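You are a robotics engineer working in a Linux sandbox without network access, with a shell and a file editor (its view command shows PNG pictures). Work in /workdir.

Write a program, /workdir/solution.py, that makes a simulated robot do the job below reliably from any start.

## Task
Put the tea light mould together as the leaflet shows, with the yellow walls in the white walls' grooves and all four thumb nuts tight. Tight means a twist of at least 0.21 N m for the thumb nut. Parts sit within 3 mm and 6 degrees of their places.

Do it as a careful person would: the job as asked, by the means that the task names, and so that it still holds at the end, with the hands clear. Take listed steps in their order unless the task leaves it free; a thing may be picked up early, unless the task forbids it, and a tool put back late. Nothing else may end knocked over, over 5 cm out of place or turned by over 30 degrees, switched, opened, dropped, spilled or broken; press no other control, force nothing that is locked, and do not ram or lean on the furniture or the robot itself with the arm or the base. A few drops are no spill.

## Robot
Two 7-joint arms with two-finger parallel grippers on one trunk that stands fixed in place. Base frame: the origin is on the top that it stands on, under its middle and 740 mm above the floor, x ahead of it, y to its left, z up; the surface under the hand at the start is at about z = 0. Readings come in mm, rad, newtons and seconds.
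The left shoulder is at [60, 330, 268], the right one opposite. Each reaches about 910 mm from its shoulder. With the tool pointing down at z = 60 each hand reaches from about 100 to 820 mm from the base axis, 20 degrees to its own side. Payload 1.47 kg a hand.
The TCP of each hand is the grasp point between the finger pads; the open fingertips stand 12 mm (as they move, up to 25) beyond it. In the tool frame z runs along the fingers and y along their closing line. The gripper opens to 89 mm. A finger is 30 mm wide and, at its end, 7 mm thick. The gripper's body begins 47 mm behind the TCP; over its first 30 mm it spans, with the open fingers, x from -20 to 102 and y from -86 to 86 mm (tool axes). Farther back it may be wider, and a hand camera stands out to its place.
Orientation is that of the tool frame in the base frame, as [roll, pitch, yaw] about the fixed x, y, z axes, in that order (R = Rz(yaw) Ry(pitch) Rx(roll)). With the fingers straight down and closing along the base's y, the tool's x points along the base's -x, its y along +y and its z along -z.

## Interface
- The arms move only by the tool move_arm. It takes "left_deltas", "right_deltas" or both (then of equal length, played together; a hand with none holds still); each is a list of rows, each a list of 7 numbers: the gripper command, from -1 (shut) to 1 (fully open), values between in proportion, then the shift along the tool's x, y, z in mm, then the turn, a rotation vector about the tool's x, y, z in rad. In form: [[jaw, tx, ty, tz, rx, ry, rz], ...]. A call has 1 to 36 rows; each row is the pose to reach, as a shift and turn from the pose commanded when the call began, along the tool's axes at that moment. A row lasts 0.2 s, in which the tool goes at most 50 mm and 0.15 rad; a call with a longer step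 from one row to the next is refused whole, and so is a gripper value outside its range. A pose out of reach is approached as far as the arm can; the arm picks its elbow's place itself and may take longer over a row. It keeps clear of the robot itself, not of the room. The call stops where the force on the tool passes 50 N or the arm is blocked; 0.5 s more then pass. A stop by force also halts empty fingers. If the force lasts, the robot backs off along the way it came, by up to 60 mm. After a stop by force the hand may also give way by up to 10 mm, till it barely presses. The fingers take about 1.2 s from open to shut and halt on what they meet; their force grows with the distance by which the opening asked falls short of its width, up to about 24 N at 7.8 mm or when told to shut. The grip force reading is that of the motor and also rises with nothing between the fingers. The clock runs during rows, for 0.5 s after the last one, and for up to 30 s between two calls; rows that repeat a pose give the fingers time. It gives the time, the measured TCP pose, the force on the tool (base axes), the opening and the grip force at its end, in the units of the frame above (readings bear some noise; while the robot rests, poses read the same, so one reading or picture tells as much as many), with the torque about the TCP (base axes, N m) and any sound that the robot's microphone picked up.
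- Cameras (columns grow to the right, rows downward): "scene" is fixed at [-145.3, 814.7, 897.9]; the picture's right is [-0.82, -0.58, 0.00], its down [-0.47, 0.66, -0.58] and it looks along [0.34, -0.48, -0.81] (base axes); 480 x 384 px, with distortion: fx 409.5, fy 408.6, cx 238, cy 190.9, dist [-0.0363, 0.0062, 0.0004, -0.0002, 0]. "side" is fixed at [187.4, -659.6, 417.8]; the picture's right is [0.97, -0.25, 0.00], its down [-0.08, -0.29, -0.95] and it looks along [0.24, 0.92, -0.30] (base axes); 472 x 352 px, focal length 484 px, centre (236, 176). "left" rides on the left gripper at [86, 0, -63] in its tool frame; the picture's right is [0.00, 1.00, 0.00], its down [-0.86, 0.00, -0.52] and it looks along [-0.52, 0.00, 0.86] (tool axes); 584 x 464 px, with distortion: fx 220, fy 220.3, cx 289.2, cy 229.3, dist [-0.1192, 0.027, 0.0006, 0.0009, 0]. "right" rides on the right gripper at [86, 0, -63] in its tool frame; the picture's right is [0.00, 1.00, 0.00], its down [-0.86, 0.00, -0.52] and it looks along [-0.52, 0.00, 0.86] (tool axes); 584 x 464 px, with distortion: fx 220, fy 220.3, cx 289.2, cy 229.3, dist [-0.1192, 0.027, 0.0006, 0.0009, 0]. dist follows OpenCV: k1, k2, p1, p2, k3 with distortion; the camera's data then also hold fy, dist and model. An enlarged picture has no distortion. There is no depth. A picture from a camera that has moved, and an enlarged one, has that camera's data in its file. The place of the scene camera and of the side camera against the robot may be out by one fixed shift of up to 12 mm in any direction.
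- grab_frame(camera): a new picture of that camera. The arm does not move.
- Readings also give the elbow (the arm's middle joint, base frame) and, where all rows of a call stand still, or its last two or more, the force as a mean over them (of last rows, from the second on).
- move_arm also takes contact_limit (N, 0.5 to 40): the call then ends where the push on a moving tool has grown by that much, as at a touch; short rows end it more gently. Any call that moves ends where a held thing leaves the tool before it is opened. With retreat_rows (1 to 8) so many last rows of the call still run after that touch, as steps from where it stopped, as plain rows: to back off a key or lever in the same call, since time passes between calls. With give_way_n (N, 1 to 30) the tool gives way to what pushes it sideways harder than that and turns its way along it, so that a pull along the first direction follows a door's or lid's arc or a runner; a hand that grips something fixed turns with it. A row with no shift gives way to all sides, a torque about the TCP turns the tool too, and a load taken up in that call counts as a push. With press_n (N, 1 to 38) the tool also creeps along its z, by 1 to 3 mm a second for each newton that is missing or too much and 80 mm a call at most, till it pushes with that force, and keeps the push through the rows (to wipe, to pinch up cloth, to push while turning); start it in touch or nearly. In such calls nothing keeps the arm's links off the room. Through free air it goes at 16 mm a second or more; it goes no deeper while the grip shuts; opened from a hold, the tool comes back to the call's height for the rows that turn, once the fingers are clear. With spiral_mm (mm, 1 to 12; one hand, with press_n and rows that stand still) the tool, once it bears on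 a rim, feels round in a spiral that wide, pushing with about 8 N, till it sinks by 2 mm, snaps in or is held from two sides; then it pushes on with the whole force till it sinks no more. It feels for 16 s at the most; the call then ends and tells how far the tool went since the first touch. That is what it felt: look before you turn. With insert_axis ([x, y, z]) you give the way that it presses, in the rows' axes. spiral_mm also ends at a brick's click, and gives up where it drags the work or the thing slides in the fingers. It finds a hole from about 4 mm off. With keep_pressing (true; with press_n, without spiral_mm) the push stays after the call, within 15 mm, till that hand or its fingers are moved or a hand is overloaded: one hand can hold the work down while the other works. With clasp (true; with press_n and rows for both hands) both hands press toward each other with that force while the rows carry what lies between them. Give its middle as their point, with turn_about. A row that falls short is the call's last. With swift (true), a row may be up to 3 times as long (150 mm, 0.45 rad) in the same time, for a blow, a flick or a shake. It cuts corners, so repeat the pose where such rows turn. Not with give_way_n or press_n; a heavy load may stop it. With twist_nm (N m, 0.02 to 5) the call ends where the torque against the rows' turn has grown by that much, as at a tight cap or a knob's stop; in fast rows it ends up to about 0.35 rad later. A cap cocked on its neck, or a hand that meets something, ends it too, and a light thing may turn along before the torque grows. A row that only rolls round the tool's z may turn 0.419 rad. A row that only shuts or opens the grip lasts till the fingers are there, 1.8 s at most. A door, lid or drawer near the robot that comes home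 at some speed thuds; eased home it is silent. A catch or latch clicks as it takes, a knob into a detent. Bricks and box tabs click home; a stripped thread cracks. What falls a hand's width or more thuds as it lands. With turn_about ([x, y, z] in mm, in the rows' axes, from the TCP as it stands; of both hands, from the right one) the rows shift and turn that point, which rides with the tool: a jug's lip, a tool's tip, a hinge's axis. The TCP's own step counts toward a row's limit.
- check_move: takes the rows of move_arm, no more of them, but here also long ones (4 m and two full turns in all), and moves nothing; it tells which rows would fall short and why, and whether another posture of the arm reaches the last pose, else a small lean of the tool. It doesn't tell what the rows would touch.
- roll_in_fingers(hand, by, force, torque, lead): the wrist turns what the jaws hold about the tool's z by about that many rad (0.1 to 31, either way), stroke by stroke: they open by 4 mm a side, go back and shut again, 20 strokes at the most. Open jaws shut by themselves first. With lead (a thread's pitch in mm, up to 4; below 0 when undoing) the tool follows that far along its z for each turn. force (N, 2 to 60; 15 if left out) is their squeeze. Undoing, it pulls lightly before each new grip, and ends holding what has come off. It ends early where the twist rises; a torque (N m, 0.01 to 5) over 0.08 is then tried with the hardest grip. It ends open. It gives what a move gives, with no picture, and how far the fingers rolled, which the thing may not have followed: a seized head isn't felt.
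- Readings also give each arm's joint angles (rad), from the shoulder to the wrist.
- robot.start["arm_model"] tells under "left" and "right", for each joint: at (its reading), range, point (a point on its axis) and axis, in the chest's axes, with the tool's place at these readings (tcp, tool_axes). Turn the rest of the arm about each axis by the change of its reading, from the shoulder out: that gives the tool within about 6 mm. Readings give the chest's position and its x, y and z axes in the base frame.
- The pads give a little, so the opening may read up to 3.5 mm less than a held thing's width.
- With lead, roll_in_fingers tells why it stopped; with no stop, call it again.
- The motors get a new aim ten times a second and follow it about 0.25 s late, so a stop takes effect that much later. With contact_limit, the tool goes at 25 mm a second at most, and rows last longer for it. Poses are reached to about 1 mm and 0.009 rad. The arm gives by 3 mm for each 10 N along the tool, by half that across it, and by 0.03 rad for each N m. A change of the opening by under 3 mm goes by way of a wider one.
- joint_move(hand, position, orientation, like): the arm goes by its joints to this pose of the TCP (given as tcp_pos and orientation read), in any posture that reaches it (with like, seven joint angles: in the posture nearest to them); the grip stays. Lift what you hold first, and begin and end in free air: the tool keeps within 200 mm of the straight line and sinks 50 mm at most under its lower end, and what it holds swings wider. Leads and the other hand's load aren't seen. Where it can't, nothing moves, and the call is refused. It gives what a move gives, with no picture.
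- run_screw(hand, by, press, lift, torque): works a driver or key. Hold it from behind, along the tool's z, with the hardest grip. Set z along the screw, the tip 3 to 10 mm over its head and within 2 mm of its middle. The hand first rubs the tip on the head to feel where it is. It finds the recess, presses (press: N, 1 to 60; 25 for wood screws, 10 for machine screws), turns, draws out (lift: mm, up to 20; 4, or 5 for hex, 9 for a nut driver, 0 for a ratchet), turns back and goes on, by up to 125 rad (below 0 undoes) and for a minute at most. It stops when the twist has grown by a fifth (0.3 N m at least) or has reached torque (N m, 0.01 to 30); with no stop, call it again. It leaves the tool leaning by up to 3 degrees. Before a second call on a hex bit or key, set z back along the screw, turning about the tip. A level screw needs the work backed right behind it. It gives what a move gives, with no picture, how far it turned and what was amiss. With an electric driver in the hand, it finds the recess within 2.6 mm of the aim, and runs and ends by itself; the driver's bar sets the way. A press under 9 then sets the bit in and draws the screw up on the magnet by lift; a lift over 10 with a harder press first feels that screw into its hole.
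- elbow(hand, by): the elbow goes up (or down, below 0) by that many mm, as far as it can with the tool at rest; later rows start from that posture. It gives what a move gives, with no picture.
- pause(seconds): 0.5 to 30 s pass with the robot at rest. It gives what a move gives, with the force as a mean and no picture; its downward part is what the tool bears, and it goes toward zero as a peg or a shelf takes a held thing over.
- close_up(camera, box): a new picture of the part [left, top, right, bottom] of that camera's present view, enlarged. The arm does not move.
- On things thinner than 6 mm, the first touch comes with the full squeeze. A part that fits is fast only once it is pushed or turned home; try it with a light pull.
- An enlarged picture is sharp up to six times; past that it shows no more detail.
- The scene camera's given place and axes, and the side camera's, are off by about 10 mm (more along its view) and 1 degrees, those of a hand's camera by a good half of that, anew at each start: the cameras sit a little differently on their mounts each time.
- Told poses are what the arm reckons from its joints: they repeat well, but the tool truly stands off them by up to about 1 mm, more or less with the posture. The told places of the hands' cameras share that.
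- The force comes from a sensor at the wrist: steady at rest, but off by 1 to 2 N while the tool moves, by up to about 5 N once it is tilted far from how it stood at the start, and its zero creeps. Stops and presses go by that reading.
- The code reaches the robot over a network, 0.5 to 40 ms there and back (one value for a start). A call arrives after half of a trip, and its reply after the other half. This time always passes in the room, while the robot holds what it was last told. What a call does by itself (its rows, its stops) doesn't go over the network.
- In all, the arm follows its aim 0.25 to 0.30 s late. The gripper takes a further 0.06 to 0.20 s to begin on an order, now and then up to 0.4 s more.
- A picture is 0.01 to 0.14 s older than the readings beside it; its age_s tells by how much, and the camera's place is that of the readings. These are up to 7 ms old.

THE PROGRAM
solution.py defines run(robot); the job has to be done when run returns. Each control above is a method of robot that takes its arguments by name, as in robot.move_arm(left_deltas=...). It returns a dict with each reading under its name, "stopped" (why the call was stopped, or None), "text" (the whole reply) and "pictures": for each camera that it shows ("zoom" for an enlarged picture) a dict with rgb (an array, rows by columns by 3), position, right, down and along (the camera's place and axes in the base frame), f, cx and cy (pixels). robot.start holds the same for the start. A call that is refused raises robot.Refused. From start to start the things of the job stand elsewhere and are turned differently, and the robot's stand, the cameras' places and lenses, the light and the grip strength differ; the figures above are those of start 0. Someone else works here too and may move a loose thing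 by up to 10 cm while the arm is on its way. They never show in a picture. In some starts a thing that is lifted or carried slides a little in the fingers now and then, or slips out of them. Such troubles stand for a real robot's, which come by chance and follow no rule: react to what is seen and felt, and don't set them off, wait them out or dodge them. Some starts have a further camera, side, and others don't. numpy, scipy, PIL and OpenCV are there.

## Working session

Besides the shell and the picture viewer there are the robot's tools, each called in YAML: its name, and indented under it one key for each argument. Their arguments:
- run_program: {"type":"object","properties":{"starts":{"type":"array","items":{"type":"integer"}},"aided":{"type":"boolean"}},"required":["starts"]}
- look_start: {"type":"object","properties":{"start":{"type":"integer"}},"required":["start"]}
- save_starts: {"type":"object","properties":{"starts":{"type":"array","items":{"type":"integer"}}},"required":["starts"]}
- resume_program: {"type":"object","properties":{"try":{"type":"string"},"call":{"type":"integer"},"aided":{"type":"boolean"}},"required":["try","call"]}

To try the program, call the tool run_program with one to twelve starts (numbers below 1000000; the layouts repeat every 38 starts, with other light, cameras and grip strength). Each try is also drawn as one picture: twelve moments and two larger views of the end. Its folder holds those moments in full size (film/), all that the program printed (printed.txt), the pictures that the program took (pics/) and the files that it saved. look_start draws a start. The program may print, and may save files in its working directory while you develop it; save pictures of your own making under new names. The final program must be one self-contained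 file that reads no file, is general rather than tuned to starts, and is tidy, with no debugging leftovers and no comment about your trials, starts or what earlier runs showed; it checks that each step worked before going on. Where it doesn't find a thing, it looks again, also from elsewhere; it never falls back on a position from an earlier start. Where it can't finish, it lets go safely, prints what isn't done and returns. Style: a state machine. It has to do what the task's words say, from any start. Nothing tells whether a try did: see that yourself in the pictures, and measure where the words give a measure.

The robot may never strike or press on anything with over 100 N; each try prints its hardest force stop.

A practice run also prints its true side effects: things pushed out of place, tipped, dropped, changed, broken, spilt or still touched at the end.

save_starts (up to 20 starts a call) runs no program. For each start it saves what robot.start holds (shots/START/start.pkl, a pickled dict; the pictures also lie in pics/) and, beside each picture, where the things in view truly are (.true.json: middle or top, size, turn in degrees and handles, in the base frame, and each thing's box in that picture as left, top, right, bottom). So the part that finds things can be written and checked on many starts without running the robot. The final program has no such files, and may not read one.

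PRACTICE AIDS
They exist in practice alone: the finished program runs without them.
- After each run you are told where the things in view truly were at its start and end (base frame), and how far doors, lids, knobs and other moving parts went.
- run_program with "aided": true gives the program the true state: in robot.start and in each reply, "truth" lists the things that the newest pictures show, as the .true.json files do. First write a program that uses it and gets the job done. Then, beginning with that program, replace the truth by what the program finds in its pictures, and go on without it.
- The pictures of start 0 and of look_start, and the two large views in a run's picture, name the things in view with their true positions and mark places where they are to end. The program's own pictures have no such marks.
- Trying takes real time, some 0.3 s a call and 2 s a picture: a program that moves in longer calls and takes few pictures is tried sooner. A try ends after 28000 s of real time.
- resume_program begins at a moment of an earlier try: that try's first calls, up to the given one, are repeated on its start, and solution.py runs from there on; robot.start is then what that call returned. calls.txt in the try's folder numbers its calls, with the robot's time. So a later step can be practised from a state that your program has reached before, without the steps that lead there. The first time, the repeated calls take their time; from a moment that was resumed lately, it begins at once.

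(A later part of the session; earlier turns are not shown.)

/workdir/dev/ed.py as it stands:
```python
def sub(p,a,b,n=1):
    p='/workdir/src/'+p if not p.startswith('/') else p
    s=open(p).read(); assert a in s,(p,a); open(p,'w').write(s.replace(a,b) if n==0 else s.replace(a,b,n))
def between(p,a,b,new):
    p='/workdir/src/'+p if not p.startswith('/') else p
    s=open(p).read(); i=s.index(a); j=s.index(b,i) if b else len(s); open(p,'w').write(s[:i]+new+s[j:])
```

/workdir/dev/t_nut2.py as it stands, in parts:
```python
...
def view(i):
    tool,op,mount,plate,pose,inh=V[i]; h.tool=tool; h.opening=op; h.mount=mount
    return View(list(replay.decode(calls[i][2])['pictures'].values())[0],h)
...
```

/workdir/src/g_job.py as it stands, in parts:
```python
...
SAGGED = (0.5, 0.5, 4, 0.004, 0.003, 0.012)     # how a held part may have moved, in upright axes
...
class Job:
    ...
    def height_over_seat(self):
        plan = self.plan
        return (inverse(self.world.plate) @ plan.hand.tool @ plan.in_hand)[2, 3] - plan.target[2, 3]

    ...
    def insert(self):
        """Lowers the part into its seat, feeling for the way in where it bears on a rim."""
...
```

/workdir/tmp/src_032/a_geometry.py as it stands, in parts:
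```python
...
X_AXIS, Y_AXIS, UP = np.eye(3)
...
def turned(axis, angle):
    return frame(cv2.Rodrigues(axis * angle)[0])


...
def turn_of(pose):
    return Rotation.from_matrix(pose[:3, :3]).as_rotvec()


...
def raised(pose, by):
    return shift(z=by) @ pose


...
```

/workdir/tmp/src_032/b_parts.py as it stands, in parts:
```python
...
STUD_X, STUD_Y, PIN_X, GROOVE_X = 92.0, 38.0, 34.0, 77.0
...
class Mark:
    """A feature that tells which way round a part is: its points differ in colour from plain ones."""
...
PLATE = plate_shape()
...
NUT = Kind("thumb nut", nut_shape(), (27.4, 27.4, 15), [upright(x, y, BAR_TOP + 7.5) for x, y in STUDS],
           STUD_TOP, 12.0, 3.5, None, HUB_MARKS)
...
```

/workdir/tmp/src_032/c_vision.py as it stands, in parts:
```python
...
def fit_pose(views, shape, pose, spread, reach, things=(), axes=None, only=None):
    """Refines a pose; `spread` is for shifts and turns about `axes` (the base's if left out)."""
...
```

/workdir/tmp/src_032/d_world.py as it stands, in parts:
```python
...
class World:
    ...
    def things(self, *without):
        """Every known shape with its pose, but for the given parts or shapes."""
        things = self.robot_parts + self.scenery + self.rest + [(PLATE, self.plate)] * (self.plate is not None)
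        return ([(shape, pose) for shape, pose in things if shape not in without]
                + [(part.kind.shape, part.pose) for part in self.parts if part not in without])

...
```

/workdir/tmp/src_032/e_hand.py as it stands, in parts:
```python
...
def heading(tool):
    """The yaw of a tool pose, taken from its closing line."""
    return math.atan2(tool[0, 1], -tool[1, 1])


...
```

```bash
cd /workdir; cat dev/build.py dev/rec.py dev/trace.py dev/abort.py dev/drop.py dev/loose.py
```

```text
import glob,sys
def source(dev=True):
    s=''.join(open(f).read() for f in sorted(glob.glob('/workdir/src/*.py')))
    return s
if __name__=='__main__':
    s=source()
    for extra in sys.argv[1:]: s+='\n\n'+open(extra).read()
    open('/workdir/solution.py','w').write(s)
    compile(s,'solution.py','exec'); print(len(s.splitlines()),'lines')
# ---- development recorder (not part of the final program) ----
import pickle as _pk, time as _tm, traceback as _tb
class _Rec:
    def __init__(s,robot):
        s._r=robot; s.start=robot.start; s.Refused=robot.Refused; s._f=open('rec.pkl','wb'); s._dump(('start',{},robot.start)); s.n=0
    def _dump(s,item):
        name,kw,rep=item
        if isinstance(rep,dict) and rep.get('pictures'):
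            rep=dict(rep,pictures={k:dict(p,rgb=cv2.imencode('.png',p['rgb'])[1]) for k,p in rep['pictures'].items()})
        _pk.dump((name,kw,rep),s._f); s._f.flush()
    def __getattr__(s,name):
        def call(**kw):
            s.n+=1
            try: rep=getattr(s._r,name)(**kw)
            except s.Refused as e:
                s._dump((name,kw,str(e))); raise
            s._dump((name,kw,rep)); return rep
        return call
_run=run
def run(robot):
    try: _run(_Rec(robot))
    except Exception: print(_tb.format_exc()[-900:])
# ---- development trace ----
import time as _t2
_tf=open('trace.txt','w')
def _log(*a):
    print(*a,file=_tf); _tf.flush()
_rd=Hand.read
def _read(s,reply):
    _rd(s,reply); Hand.t=reply.get('t',0)
Hand.read=_read; Hand.t=0
def _pp(p):
    return f"{p.kind.name}{'' if p.seat is None else '#%d'%p.seat}{'T' if p.tight else ''}({p.pose[0,3]:.0f},{p.pose[1,3]:.0f},{p.pose[2,3]:.0f}{'' if p.upright else ' up '+str(p.pose[2,:3].round(2))})"
def _wrap(name,f):
    def g(s):
        c=_t2.process_time(); n=getattr(s.robot,'n',0); t=Hand.t; res='EXC'
        try:
            nxt=f(s); res=nxt and nxt.__name__; return nxt
        except Exception as e:
            res='EXC '+repr(e)
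            if not isinstance(e,Setback):
                import traceback; _log(traceback.format_exc())
            raise
        finally:
            p=s.plan; ex=''
            if p is not None and name in('choose','reconsider'): ex=f"{p.hand.name} {_pp(p.part)} -> {p.place.seat} {p.place.tool[:3,3].round()} cost {p.cost:.1f} lean {math.atan2(p.pick.tool[2,0],-p.pick.tool[2,2]):.2f} open {p.pick.opening:.0f}"
            if name in('survey','search'): ex=' '.join(map(_pp,s.world.parts))+f" missing {[s.world.missing(k) for k in LEAFLET_ORDER]} scenery {len(s.world.scenery)} rest {len(s.world.rest)}"
            if name=='insert' and p is not None: ex=f"h {s.height_over_seat():.1f}"
            _log(f"n{n} t{t:.0f} cpu{_t2.process_time()-c:.1f} {name} -> {res} {ex}")
    g.__name__=name; return g
for _n in 'survey search choose rethink approach reach grasp carry set_down align insert tighten unscrew release verify recover reconsider finish'.split():
    setattr(Job,_n,_wrap(_n,getattr(Job,_n)))
# snapshots of the beliefs at each picture
import pickle as _p3
_sf=open('snap.pkl','wb'); _J=[]
_ji=Job.__init__
def _jinit(s,*a):
    _ji(s,*a); _J.append(s)
Job.__init__=_jinit
_vi=View.__init__
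def _vinit(s,picture,hand):
    _vi(s,picture,hand)
    if not _J: return
    j=_J[-1]; w=j.world; p=j.plan
    nm=lambda sh:[k for k,v in globals().items() if v is sh][0]
    import sys
    f=sys._getframe(); st=[]
    while f: st.append(f.f_code.co_name); f=f.f_back
    _p3.dump(dict(n=j.robot.n,stack=st,hand=hand.name,tool=s.tool,opening=hand.opening,mount=hand.mount,cal=hand.calibrated,plate=w.plate,
        scenery=[(nm(a),b) for a,b in w.scenery],rest=[(nm(a),b) for a,b in w.rest],
        parts=[(nm(q.kind),q.pose,q.seat,q.on_plate) for q in w.parts],part=w.parts.index(p.part) if p and p.part in w.parts else None,in_hand=p and p.in_hand,holding=j.holding),_sf); _sf.flush()
View.__init__=_vinit
# ---- development: give up early ----
_LIMIT=globals().get('_LIMIT',1500)
MAX_SETBACKS=9
_ch=Job.choose
def _choose(s):
    if Hand.t>_LIMIT:
        print('ABORT by time'); return None
    return _ch(s)
_choose.__name__='choose'
Job.choose=_choose
# ---- development: the program lets parts fall by itself, to practise the recovery ----
_rng=np.random.default_rng(int(abs(_t2.time()*1000)+__import__('os').getpid())%2**31)
_DROPS=globals().get('_DROPS',2)
_when=sorted(_rng.choice(np.arange(1,13),_DROPS,replace=False)); _carries=[0]
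_ca=Job.carry; _fo=Hand.follow
def _carry(s):
    _carries[0]+=1
    if _carries[0] not in _when: return _ca(s)
    def follow(h,poses,**o):
        Hand.follow=_fo
        k=int(_rng.integers(1,len(poses)+1)); stop=_fo(h,poses[:k],**o)
        if stop: return stop
        h.grip(s.plan.width+14); h.grip(0)
        _log(f'INJECTED drop of {s.plan.part.kind.name} at {h.tool[:3,3].round()}')
        return 'stopped: the held thing left the tool (practice)'
    Hand.follow=follow
    try: return _ca(s)
    finally: Hand.follow=_fo
_carry.__name__='carry'
Job.carry=_carry
# ---- development: nuts are only set on ----
def tighten(s):
    s.plan.part.tight=True; s.plan.hand.screw(6,0.3,1.0,1); s.plan.part.on_plate=raised(s.plan.part.on_plate,-0.5)
    return s.release
Job.tighten=tighten
```

```bash
cd /workdir; cat src/0_head.py src/g_job.py
```

```text
"""Puts the tea light mould together: cores, long walls, short walls, clamp bars, thumb nuts.

The hand cameras find everything by fitting models of the parts to edges in the pictures.  A state
machine takes one part at a time from the table to its seat and checks each step by sight and feel.
Lengths are in millimetres, angles in radians.
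"""

import functools
import itertools
import math

import cv2
import numpy as np
from scipy.optimize import least_squares
from scipy.spatial import ConvexHull
from scipy.spatial.transform import Rotation

# What a surface looks like.  HOLE marks the rim of a hole, which is darker inside.
BLUE, PINK, YELLOW, PALE, DARK, METAL, NOT_TABLE, HOLE = range(8)
COLOURED = (BLUE, PINK, YELLOW, PALE)       # without bare metal, whose glints make false edges




# ----------------------------------------------------------------------------
# The job, as a state machine: each state is a method that returns the next one
# ----------------------------------------------------------------------------

SURVEY_HEIGHT = 380.0
SURVEY_LINE = (560, 310, 60, -190)
SAGGED = (0.5, 0.5, 4, 0.004, 0.003, 0.012)     # how a held part may have moved, in upright axes
ASKEW = (7, 1, 5, 0.015, 0.15, 0.015)           # the same after a knock, in the tool's axes
THREAD_PITCH = 1.0
LIFT_LIMIT = 7.0            # N; half of what would lift the plate along with a part that has jammed
TIGHT_TWIST = 0.3           # N m, with a margin over the 0.21 that is asked for
SEATING_ATTEMPTS = 3        # with one grip, before the part is put down and gripped anew
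MAX_SETBACKS, MAX_STALLS, MAX_CHOICES = 30, 4, 100


class Setback(Exception):
    """A step that did not work out."""


class Job:
    def __init__(self, robot):
        self.robot = robot
        self.hands = [Hand(robot, name) for name in ("left", "right")]
        self.world = World(self.hands)
        self.planner = Planner(self.world, self.hands)
        self.plan = None
        self.holding = False
        self.spots = []         # places that need a closer look
        self.tour = []          # places to try while a part is missing
        self.setbacks = self.stalls = self.choices = 0

    def run(self):
        state = self.survey
        while state is not None:
            try:
                state = state()
            except (Setback, self.robot.Refused, ArithmeticError, LookupError, ValueError, cv2.error) as setback:
                print(f"Setback in {state.__name__}: {setback}")
                self.setbacks += 1
                state = self.recover if self.setbacks < MAX_SETBACKS else self.finish

    # --- moving about ---

    @staticmethod
    def move(stopped):
        if stopped:
            raise Setback(f"the arm was {stopped}")

    def try_travel(self, hand, goal, load=None):
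        for poses in self.planner.ways(hand, hand.aim, hand.present_roll(), goal, hand.opening, load):
            if hand.can_follow(thinned(poses, 24)):
                hand.came_by = [goal, hand.aim]
                self.move(hand.follow(poses + [goal]))
                return np.linalg.norm(hand.tool[:3, 3] - goal[:3, 3]) < 6 and angle_between(hand.tool, goal) < 0.06
        return False

    def travel(self, hand, goal, load=None):
        """Goes to the goal through free air: directly, from above, by the hand's easiest place, or back as it came."""
        middle, above = tool_pose(340, 0.75 * hand.shoulder[1], 300, 0.0), raised(goal, 130)
        for detour in ([], [above], [middle], [middle, above], hand.came_by + [middle]):
            legs = zip(detour, detour[1:] + [goal])
            if (all(any(self.planner.ways(hand, a, hand.roll(a), b, hand.opening, load)) for a, b in legs)
                    and all(self.try_travel(hand, stop, load) for stop in detour + [goal])):
                return
        raise Setback("no clear way")

    def mind_arm(self, hand, goal):
        """Sets the elbow so that the tool can shift on to the goal, with the forearm and the wrist clear."""
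        if hand.stretch(goal) < FOLDED:
            hand.swing_elbow_aside()
        else:
            hand.raise_elbow(70 - 55 * slant(goal))
        if not hand.can_follow([goal]):
            raise Setback("the arm cannot get there")
        links = hand.present_links() + goal[:3, 3] - hand.tool[:3, 3]
        if self.world.arm_clearance(links, [self.plan.part, TRUNK]) < 0:
            raise Setback("there is no room for the arm")

    def park(self, hand):
        goal = tool_pose(190, hand.side * 620, SURVEY_HEIGHT, hand.side * 1.1)
        if gap(hand.aim, goal) > 20:
            self.travel(hand, goal)

    def make_way_for(self, hand):
        for other in self.hands:
            if other is not hand:
                self.park(other)

    def withdraw(self, hand):
        """Draws the fingers back from among things, or else lifts the hand a little."""
        goal = raised(hand.aim, np.clip(200 - hand.aim[2, 3], 0, 50))
        if hand.among_things:
            goal = hand.aim @ shift(z=-HOVER)
        self.move(hand.line(goal, step=16, hold=1))
        if hand.among_things and np.linalg.norm(hand.tool[:3, 3] - goal[:3, 3]) > HOVER / 2:
            hand.raise_elbow(0)
            raise Setback("the hand did not get clear")
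        hand.among_things = False

    def straighten(self, hand):
        """Brings an arm back into its usual posture if slanting work has left its wrist bent over backward."""
        if hand.wrist_backward:
            self.make_way_for(hand)
            self.travel(hand, tool_pose(300, 0.75 * hand.shoulder[1], SURVEY_HEIGHT, 0.0))
        if hand.wrist_backward:
            self.move(hand.take_usual_posture())

    def best(self, plans, tries=40):
        """The cheapest plan that the arm can go through; plans like one that it cannot are put off."""
        for _ in range(tries):
            if not plans:
                break
            plan = min(plans, key=lambda p: p.cost)
            self.make_way_for(plan.hand)
            fault = self.planner.rehearse(plan)
            if fault is None:
                return plan
            plans = [other for other in plans if other is not plan and other.pick is not fault]
            for other in plans:
                other.cost += 3 * (other.place is fault) + (other.pick is plan.pick) + (other.hand is plan.hand)
        return None

    # --- looking ---

    def look_round(self, hand, spot, take_picture, rolls=(-2.1, -0.7, 0.7, 2.1), heights=(175, 300)):
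        """Pictures of a spot from several sides."""
        views = []
        for roll in rolls[::1 if hand.present_roll() < 0 else -1]:
            if any(self.try_travel(hand, tool) for tool in self.planner.viewpoints(hand, spot, roll, heights)):
                hand.pause()
                views.append(take_picture())
        return views

    def calibrate(self, hand, far_views=()):
        """Finds how the hand's camera really sits, from pictures of the plate taken from afar and all round."""
        world = self.world
        take_picture = functools.partial(hand.close_up, PLATE, world.plate, 35)
        far_views = far_views or self.look_round(hand, world.plate, take_picture, [0.0], [SURVEY_HEIGHT])
        views = self.look_round(hand, world.plate, take_picture)
        if len(views) < 2:
            raise Setback("the plate is out of this camera's sight")
        if not world.calibrate(hand, views + far_views):
            raise Setback("the plate was not seen well enough to check the camera")

    def lose(self, part, spot):
        """Has a part looked for, first at that spot."""
        if part.seat is None:
            self.world.forget(part)
        part.doubted = True
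        self.spots.insert(0, shift(*spot[:2, 3]))
        self.tour = self.world.tour(spot)

    def look_at_load(self, reach=None):
        """Measures the held part and, with a reach, the plate in the same picture."""
        plan, world = self.plan, self.world
        hand, part = plan.hand, plan.part
        hand.pause()
        part.pose = hand.tool @ plan.in_hand
        view = hand.close_up(PLATE, world.plate, 15) if reach else hand.close_up(part.kind.shape, part.pose, 25)
        things = world.things(part, PLATE)
        near, fit = (fit_pose([view], part.kind.shape, part.pose, SAGGED, how_far, things, turned(UP, heading(view.tool)))
                     for how_far in (1.5, 9))
        fit = fit if fit.score > 1.12 * near.score else near
        if fit.support < (0.95 if plan.attempts else 0.8):
            askew = fit_pose([view], part.kind.shape, part.pose, ASKEW, 14, things, view.tool)
            askew = fit_pose([view], part.kind.shape, askew.pose, np.divide(ASKEW, 3), 3, things, view.tool)
            fit = askew if askew.score > 1.12 * fit.score else fit
        if fit.support < 0.5:
            plan.attempts += SEATING_ATTEMPTS
            raise Setback(f"the {part.kind.name} is not seen as it should be in the fingers")
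        part.pose, plan.in_hand = fit.pose, inverse(view.tool) @ fit.pose
        if reach and world.track_plate([view], world.plate, reach) is False:
            raise Setback("the plate is not where it was")

    # --- the held part against its target ---

    def goal_tool(self, height=0.0):
        """The tool pose that has the held part at that height over its target."""
        return self.world.plate @ raised(self.plan.target, height) @ inverse(self.plan.in_hand)

    def entry_height(self):
        kind = self.plan.part.kind
        return kind.entry - (self.plan.target[2, 3] - kind.height / 2)

    def height_over_seat(self):
        plan = self.plan
        return (inverse(self.world.plate) @ plan.hand.tool @ plan.in_hand)[2, 3] - plan.target[2, 3]

    def touch_down(self, stopped):
        """Passes a stop by contact, but not the loss of the part."""
        if stopped and self.plan.hand.opening < self.plan.width - 6:
            self.move(stopped)

    # --- states: finding ---

    def survey(self):
        """Looks over the whole table from above."""
        world, hand = self.world, self.hands[0]
        if world.plate is None:
            for each in self.hands:
                self.move(each.line(raised(each.aim, SURVEY_HEIGHT - each.aim[2, 3])))
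        self.make_way_for(hand)
        views, ahead = [], 300 + 40 * math.sin(2 * self.setbacks)
        for y in SURVEY_LINE[::1 if hand.aim[1, 3] > np.mean(SURVEY_LINE) else -1]:
            if self.try_travel(hand, tool_pose(ahead, y, SURVEY_HEIGHT, 0.0, 0.3)):
                hand.pause()
                views.append(hand.picture())
        if not hand.calibrated:
            world.find_scenery(views)
        if not world.find_plate(views) and world.plate is None:
            raise Setback("the plate was not found")
        world.note_floor(views)
        if not hand.calibrated:
            self.calibrate(hand, world.nearest_views(views, world.plate, 3))
            world.find_scenery(views)
        for kind in filter(world.missing, LEAFLET_ORDER):
            world.adopt(kind, world.standing_fits(views, kind, TABLE_AREA))
        world.note_rest()
        world.note_floor(views)
        self.tour = world.tour(shift(400, -400))
        return self.choose

    def search(self):
        """Looks closely at one spot: for missing parts, and whether the others are still as they were."""
        world, spot = self.world, self.spots.pop(0)
        hand = min(self.hands, key=lambda h: gap(shift(*h.shoulder), spot) + 330 * (not h.calibrated) - 150 * h.side)
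        self.make_way_for(hand)
        if not hand.calibrated:
            self.calibrate(hand)
        hand.grip(8)
        views = self.look_round(hand, spot, hand.picture)
        if len(views) < 2:
            return self.choose
        plate_lost = gap(spot, world.plate) < 200 and not world.find_plate(views)
        for place in world.take_in(views, spot):
            self.tour = world.tour(place)
        return self.survey if plate_lost else self.choose

    def choose(self):
        """Decides what comes next: a closer look, a stray part, the leaflet's next part, or the end."""
        world, self.plan = self.world, None
        self.choices += 1
        if self.choices > MAX_CHOICES:
            return self.finish
        for hand in self.hands:
            self.straighten(hand)
        if not self.spots and self.tour and any(world.missing(kind) for kind in LEAFLET_ORDER):
            self.spots.append(self.tour.pop(0))
        if self.spots:
            return self.search
        if world.due() is None:
            return self.finish
        self.plan = next(filter(None, map(self.best, self.options(world.due()))), None)
        return self.approach if self.plan else self.rethink

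    def rethink(self):
        """With no part of the due kind within sight and reach: has them all looked for afresh."""
        kind = self.world.due()
        self.stalls += 1
        self.planner.spurned.clear()
        self.world.tumbled.add(kind)
        if not self.world.loose(kind):
            self.world.phantoms.clear()
        for part in self.world.loose(kind):
            self.world.phantoms += [(kind, part.pose)] * (not part.upright)
            self.lose(part, part.pose)
        return self.survey if self.stalls < MAX_STALLS else self.finish

    def options(self, kind):
        """Lists of plans, in the order in which they are preferred."""
        world, planner = self.world, self.planner
        due = world.loose(kind)

        def shunts(part):
            return itertools.islice(planner.shunt_plans(part), 4)

        for part in world.loose():
            if world.lies_on_mould(part) or not part.upright:
                yield planner.direct_plans(part) if part in due else []
                yield from shunts(part)
        if kind is NUT:
            yield [plan for nut in world.seated(NUT) if not nut.tight for plan in planner.tightening_plans(nut)]
        yield [plan for part in due for plan in planner.direct_plans(part)]
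        for part in due:
            yield from shunts(part)
        for part, other in itertools.product(due, world.loose()):
            if other is not part and separation(part.kind.shape, part.pose, other.kind.shape, other.pose, 30) < 30:
                yield from shunts(other)

    # --- states: moving a part ---

    def approach(self):
        """Goes to just short of the part and looks whether it is still as planned."""
        plan, world = self.plan, self.world
        hand, part = plan.hand, plan.part
        if not hand.calibrated:
            self.calibrate(hand)
        hand.set_opening(plan.pick.opening)
        expected = part.pose
        first, *lower = stand_offs(hand, expected @ plan.on_part)
        self.travel(hand, first)
        self.mind_arm(hand, expected @ plan.on_part)
        for stop in lower:
            self.move(hand.line(stop, step=20))
        hand.pause()
        if part.seat is not None:
            if world.track_plate([hand.close_up(PLATE, world.plate, 15)], world.plate, 8) is False:
                raise Setback("the plate is not where it was")
            return self.reach
        view = hand.picture()
        fit = world.fit_part([view], part.kind, part.pose, 9, part)
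        if fit is None:
            world.phantoms += [(part.kind, part.pose)] * (world.hidden_share(part, view.camera[:3, 3]) < 0.3)
            raise Setback(f"the {part.kind.name} is not where it was")
        part.lay(fit.pose)
        if gap(part.pose, expected) > 12 or angle_between(part.pose, expected) > 0.2:
            return self.choose
        return self.reach

    def reach(self):
        """Brings the open fingers round the part."""
        plan = self.plan
        hand, tool = plan.hand, plan.part.pose @ plan.on_part
        hand.among_things = plan.touched = True
        self.move(hand.line(tool @ shift(z=-45), step=25))
        self.move(hand.line(tool, step=5, hold=1, contact_limit=6))
        if np.linalg.norm(hand.tool[:3, 3] - tool[:3, 3]) > 4:
            raise Setback(f"the hand did not get to the {plan.part.kind.name}")
        return self.grasp if plan.part.seat is None else self.tighten

    def grasp(self):
        plan, world = self.plan, self.world
        hand, part, kind = plan.hand, plan.part, plan.part.kind
        fit = world.fit_part([hand.picture()], kind, part.pose, 3, part)
        if fit is None or gap(fit.pose, part.pose) > 4 or angle_between(fit.pose, part.pose) > 0.3:
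            raise Setback(f"the {kind.name} is no longer between the fingers")
        hand.grip(0)
        if not plan.width - 5 < hand.opening < plan.width + 2.5:
            raise Setback(f"the fingers closed to {hand.opening:.0f} mm on the {kind.name}")
        self.holding, hand.among_things = True, False
        plan.in_hand = plan.in_hand.copy()
        plan.in_hand[[0, 2], 3] = (inverse(hand.tool) @ fit.pose)[[0, 2], 3]
        clear, lifted = plan.lifting(hand.aim)
        if world.lies_on_mould(part):
            self.move(hand.line(raised(hand.aim, 25), step=4, contact_limit=LIFT_LIMIT))
        elif gap(clear, hand.aim) > 1:
            self.move(hand.line(clear, step=10))
        self.move(hand.line(lifted, step=20))
        return self.carry

    def carry(self):
        plan = self.plan
        goal = self.goal_tool()
        if plan.part.kind is LONG_WALL and plan.place.seat is not None:
            goal[:3, 3] += 0.8 * (self.world.plate[:3, 3] - (goal @ plan.in_hand)[:3, 3]) * (1, 1, 0)
        self.travel(plan.hand, plan.arrival(goal), plan.load)
        self.mind_arm(plan.hand, goal)
        if plan.hand.aim[2, 3] > plan.over(goal)[2, 3] + 10:
            self.move(plan.hand.line(plan.over(goal), step=20))
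        return self.set_down if plan.place.seat is None else self.align

    def set_down(self):
        """Lowers the part onto the table."""
        plan, hand = self.plan, self.plan.hand
        if plan.attempts <= 2 * SEATING_ATTEMPTS:
            self.look_at_load()
        lowest = gripper(round(plan.width)).bottom(self.goal_tool())
        self.move(hand.line(self.goal_tool(14), step=20))
        self.touch_down(hand.line(self.goal_tool(max(-2.5, 0.3 - lowest)), step=2, hold=1, contact_limit=3))
        return self.release

    def align(self):
        """Brings the held part to just over the studs, pin or grooves."""
        plan, hand = self.plan, self.plan.hand
        height = self.entry_height() + 7
        self.look_at_load(6)
        self.move(hand.line(plan.over(self.goal_tool())))
        self.move(hand.line(self.goal_tool(height), step=15))
        self.look_at_load(2)
        if self.world.clearance([(gripper(round(plan.width)), self.goal_tool())], [plan.part]) < -0.5:
            plan.attempts += SEATING_ATTEMPTS
            raise Setback(f"the {plan.part.kind.name} has slid too far in the fingers")
        self.move(hand.line(self.goal_tool(height - 3)))
        return self.insert

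    def insert(self):
        """Lowers the part into its seat, feeling for the way in where it bears on a rim."""
        plan = self.plan
        hand, kind = plan.hand, plan.part.kind
        entry, heights = self.entry_height(), [self.height_over_seat()]
        while heights[-1] > -2:
            heights.append(heights[-1] - (4.0 if 7 < heights[-1] < entry - 4 else 1.5))
        self.touch_down(hand.follow([self.goal_tool(h) for h in heights[1:]], contact_limit=6))
        before = math.inf
        while 1.2 < self.height_over_seat() < min(kind.guided, before - 4):
            before = self.height_over_seat()
            self.touch_down(hand.press(7 if kind is NUT else 14))
        on_rim = entry - 2.4 < self.height_over_seat() < entry + 3
        if on_rim and (kind.round or plan.attempts):
            self.touch_down(hand.press(10, spiral_mm=4))
        lowest, highest = (3.0, entry - 1.4) if kind is NUT else (-5.0, min(entry - 2.4, 7.0))
        if not lowest < self.height_over_seat() < highest:
            raise Setback(f"the {kind.name} stopped {self.height_over_seat():.1f} mm over its seat")
        plan.part.seat, plan.part.on_plate = plan.place.seat, raised(plan.target, self.height_over_seat() * (kind is NUT))
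        centred = np.linalg.norm(plan.in_hand[:2, 3]) < 1.2 and plan.in_hand[2, 2] < -0.999
        return self.tighten if kind is NUT and centred else self.release

    def tighten(self):
        """Runs the nut down its stud until the twist rises."""
        plan = self.plan
        hand, nut = plan.hand, plan.part
        self.holding, hand.among_things = False, True
        seat = NUT.seats[nut.seat]
        rolled, stopped = hand.screw(31, TIGHT_TWIST, THREAD_PITCH)
        if "twist" not in (stopped or ""):
            raise Setback(f"the nut did not come tight: {stopped}")
        if nut.on_plate[2, 3] - seat[2, 3] - rolled * THREAD_PITCH / (2 * math.pi) > 3:
            return self.unscrew
        nut.on_plate, nut.tight = seat, True
        return self.release

    def unscrew(self):
        """Takes off a nut that has jammed short of the bar."""
        plan = self.plan
        hand, nut = plan.hand, plan.part
        self.move(hand.turn_to(upright(0, 0, 0, hand.bearing(hand.aim) - STROKE / 2) @ FINGERS_DOWN))
        hand.screw(-31, 2 * TIGHT_TWIST, -THREAD_PITCH)
        hand.grip(0)
        self.holding, hand.among_things = True, False
        plan.place.seat, plan.target, nut.seat = nut.seat, frame(plan.target[:3, :3], NUT.seats[nut.seat][:3, 3]), None
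        raise Setback("the nut had jammed on its stud")

    def release(self):
        plan, world = self.plan, self.world
        hand, part = plan.hand, plan.part
        self.holding, hand.among_things = False, True
        hand.grip(plan.place.opening)
        if part.seat is None:
            part.lay(levelled(part.kind, world.plate @ plan.target))
        else:
            part.pose = world.plate @ part.on_plate
        self.withdraw(hand)
        return self.verify

    def verify(self):
        """Checks by sight that the part has stayed where it was left."""
        plan, world = self.plan, self.world
        hand, part = plan.hand, plan.part
        if part.seat is None:
            stayed = world.confirm([hand.picture()], part)
        else:
            view = hand.close_up(PLATE, world.plate, 15)
            stayed = world.track_plate([view], world.plate, 9) is not False and world.confirm([view], part)
        if not stayed:
            raise Setback(f"the {part.kind.name} is not seen where it was left")
        return self.choose

    # --- states: setbacks and the end ---

    def recover(self):
        """Gets the hand clear after a setback, and has the place looked at again."""
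        plan = self.plan
        if plan is None:
            for hand in self.hands:
                self.withdraw(hand)
            return self.survey
        hand, part = plan.hand, plan.part
        hand.pause()
        if self.holding and hand.opening > plan.width - 6:
            return self.reconsider
        if not self.holding and part.seat is None:
            self.planner.spurned.append(part.pose @ plan.on_part)
        if plan.touched and part.seat is None:
            self.world.tumbled.add(part.kind)
        for core in self.world.seated(CORE):
            core.doubted = self.holding and not self.world.seated(BAR)
        self.lose(part, hand.tool if self.holding else part.pose)
        self.plan, self.holding = None, False
        if hand.among_things:
            hand.grip(plan.pick.opening)
        self.withdraw(hand)
        return self.choose

    def reconsider(self):
        """With the part still in the fingers: tries a seat again, or takes the part to the table."""
        plan, world = self.plan, self.world
        hand = plan.hand
        plan.attempts += 1
        self.move(hand.line(raised(hand.tool, 0.5)))
        if plan.attempts > 5 * SEATING_ATTEMPTS or hand.line(plan.over(hand.aim), step=5, contact_limit=LIFT_LIMIT):
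            self.let_go()
            raise Setback(f"the {plan.part.kind.name} had to be let go")
        to_seat = plan.place.seat is not None
        self.planner.spurned.append(plan.place.tool)
        if to_seat:
            self.try_travel(hand, raised(hand.aim, 260 - hand.aim[2, 3]), plan.load)
            hand.pause()
            plan.part.pose = hand.tool @ plan.in_hand
            to_seat = world.find_plate([hand.picture()]) and plan.attempts < SEATING_ATTEMPTS
            if not to_seat:
                self.spots.append(world.plate)
        for place in self.planner.places_for_load(plan, to_seat)[:12]:
            if self.try_travel(hand, plan.arrival(place.tool), plan.load) and hand.can_follow([place.tool]):
                plan.aim_at(place, world.plate)
                return self.carry
        raise Setback(f"no place for the {plan.part.kind.name}")

    def let_go(self):
        """Lowers the held part onto whatever is under it and opens the fingers."""
        plan, hand = self.plan, self.plan.hand
        start, underside = hand.aim, plan.part.kind.shape.bottom(hand.aim @ plan.in_hand)
        hand.line(raised(start, -underside), step=5, contact_limit=4)
        hand.grip(plan.width + 12)
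        plan.part.pose = hand.tool @ plan.in_hand
        self.holding, hand.among_things = False, True

    def finish(self):
        """Takes the hands clear and tells what is left undone."""
        world = self.world
        for hand in self.hands:
            try:
                if self.plan is not None and self.plan.hand is hand:
                    if self.holding:
                        self.let_go()
                    self.withdraw(hand)
                self.park(hand)
            except (Setback, self.robot.Refused) as setback:
                print(f"The {hand.name} hand stays where it is: {setback}")
        undone = [f"{len(world.open_seats(kind))} x {kind.name} not in place" for kind in LEAFLET_ORDER
                  if world.open_seats(kind)]
        undone += ["a thumb nut is not tight" for nut in world.seated(NUT) if not nut.tight]
        print("Not done: " + "; ".join(undone) if undone else "The mould is put together and all four nuts are tight.")


def run(robot):
    Job(robot).run()
```

```bash
cd /workdir; sed -n 74,86p src/b_parts.py; echo ------; sed -n 310,335p src/d_world.py; echo -----; sed -n 130,160p src/c_vision.py; cat dev/ed.py
```

```text
def ring(radius, height, count=8):
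    return np.c_[polygon(radius, count), np.full(count, height)]


GROOVE_MARKS = [Mark([(x + dx, 7.6, 20 * side) for dx in (-3, 0, 3)], [(x + dx, 7.6, 20 * side) for dx in (-13, 14, -18)],
                     side * UP, (2, 2, 1)) for x in (GROOVE_X, -GROOVE_X) for side in (1, -1)]
HOLE_MARKS = [Mark(ring(1.0, -9.5, 4), ring(9.0, -9.5), -UP, (0, 0, 1))]
HUB_MARKS = [Mark(ring(5.3, -7.5), ring(11.5, -3.5), -UP, (0, 1, 0))] + [
    Mark([7 * way - 5.5 * UP], [13.7 * way + 2 * UP], way, (0, 1, 0)) for way in ring(1, 0)]


------
            if self.missing(kind) and self.credible(kind, fit):
                self.parts.append(Part(kind, fit.pose))
                self.parts[-1].lay(fit.pose)
                self.note_seat(self.parts[-1])

    def note_seat(self, part):
        """Counts a part as seated if it lies in an open seat, or a nut if it is on a stud."""
        kind = part.kind
        for seat in self.open_seats(kind):
            for turn in kind.turns:
                place = kind.seats[seat] @ turned(UP, turn)
                off = inverse(self.plate @ place) @ part.pose
                on_stud = kind is NUT and np.linalg.norm(off[:2, 3]) < 3 and -3 < off[2, 3] < 10 and off[2, 2] > 0.96
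                if on_stud or np.linalg.norm(off[:3, 3]) < 2.4 and np.linalg.norm(turn_of(off)) < 0.06 + 0.14 * kind.round:
                    part.seat, part.on_plate = seat, raised(place, off[2, 3] * on_stud)
                    part.pose = self.plate @ part.on_plate
                    return

    def confirm(self, views, part):
        """True if the views show the part, False if they show that it is not so, else None."""
        things = self.things(part)
        share, sight = tint_share(views, part.kind, part.pose, things)
        if sight < 0.4:
            return None
        if part.seat is not None:
            fit = fit_pose(views, part.kind.shape, part.pose, IN_SEAT, 4, things)
-----
# ----------------------------------------------------------------------------
# Fitting a shape to the edges in pictures
# ----------------------------------------------------------------------------

class EdgeMatches:
    """For each visible edge point of a shape, the few likeliest picture edges across it."""

    def __init__(self, view, shape, camera, pose, things, reach, only):
        points, tangents, outward, tints, outline = shape.visible_edges(
            pose, camera[:3, 3], view.blockers(things))
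        seen_as = inverse(camera) @ pose
        keep = view.shows(apply(seen_as, points), 4)
        if only is not None:
            keep &= np.isin(tints, only) & outline
        self.view, self.points, self.count = view, points[keep], int(keep.sum())
        if not self.count:
            return
        tints, self.outline = tints[keep], outline[keep]
        self.tints = tints
        self.pixels = view.pixels(apply(seen_as, self.points))
        along = unit(view.pixels(apply(seen_as, self.points + 0.1 * tangents[keep])) - self.pixels)
        self.across = np.c_[along[:, 1], -along[:, 0]]
        outside = view.pixels(apply(seen_as, self.points + 0.1 * outward[keep])) - self.pixels
        self.across *= np.where(np.sum(self.across * outside, axis=1) < 0, -1, 1)[:, None]
        self.scale = view.focal[0] / apply(seen_as, self.points)[:, 2]
        self._find_edges(along, tints, reach)

    def _find_edges(self, along, tints, reach, choices=4, flank=3):
        span = int(min(reach * self.scale.max(), 120)) + flank + 3
        steps = np.arange(-span, span + 1.0)
        grid = self.pixels[:, None] + steps[None, :, None] * self.across[:, None]
def sub(p,a,b,n=1):
    p='/workdir/src/'+p if not p.startswith('/') else p
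    s=open(p).read(); assert a in s,(p,a); open(p,'w').write(s.replace(a,b) if n==0 else s.replace(a,b,n))
def between(p,a,b,new):
    p='/workdir/src/'+p if not p.startswith('/') else p
    s=open(p).read(); i=s.index(a); j=s.index(b,i) if b else len(s); open(p,'w').write(s[:i]+new+s[j:])
```

```bash
cd /workdir; cp -r src tmp/src_034; python3 - <<'E'
import sys; sys.path.insert(0,'dev')
from ed import *
sub('c_vision.py',"        self.tints = tints\n","")
between('b_parts.py','GROOVE_MARKS =','HOLE_MARKS =','''GROOVE_MARKS = [Mark([(x + dx, 7.6, 20 * side) for dx in (-3, 0, 3)],
                     [(x + dx, 7.6, 20 * side) for dx in (-13, 14, -18)], side * UP, (2, 2, 1))
                for x in (GROOVE_X, -GROOVE_X) for side in (1, -1)]
''')
sub('d_world.py','''                if on_stud or np.linalg.norm(off[:3, 3]) < 2.4 and np.linalg.norm(turn_of(off)) < 0.06 + 0.14 * kind.round:
''','''                in_seat = np.linalg.norm(off[:3, 3]) < 2.4 and np.linalg.norm(turn_of(off)) < 0.06 + 0.14 * kind.round
                if on_stud or in_seat:
''')
sub('g_job.py','''        things = world.things(part, PLATE)
        near, fit = (fit_pose([view], part.kind.shape, part.pose, SAGGED, how_far, things, turned(UP, heading(view.tool)))
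                     for how_far in (1.5, 9))
''','''        things, level = world.things(part, PLATE), turned(UP, heading(view.tool))
        near, fit = (fit_pose([view], part.kind.shape, part.pose, SAGGED, far, things, level) for far in (1.5, 9))
''')
sub('g_job.py','''        plan.part.seat, plan.part.on_plate = plan.place.seat, raised(plan.target, self.height_over_seat() * (kind is NUT))
''','''        plan.part.on_plate = raised(plan.target, self.height_over_seat() * (kind is NUT))
        plan.part.seat = plan.place.seat
''')
E
grep -n "\.tints" src/*.py dev/*.py | head -20; awk 'length>120 {print FILENAME": "FNR": "$0}' src/*.py; python3 dev/build.py dev/rec.py dev/trace.py; df -h /workdir | tail -1
```

```text
src/a_geometry.py:111:        self.tints = tints          # those for which the whole shape can be mistaken
src/b_parts.py:92:        self.name, self.shape, self.tint, self.seats = name, shape, shape.tints[0], seats
src/c_vision.py:91:            alike = np.where(hits < depth, tint in shape.tints, alike)
dev/dimfit.py:30:            p=m.points; stud=p[:,2]>d['mt']+.2; mat=(m.tints==BLUE); pla=~stud&~mat; cam=m.view.tool@mount
2538 lines
/dev/vda        252G  6.3G   75G   8% /
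```

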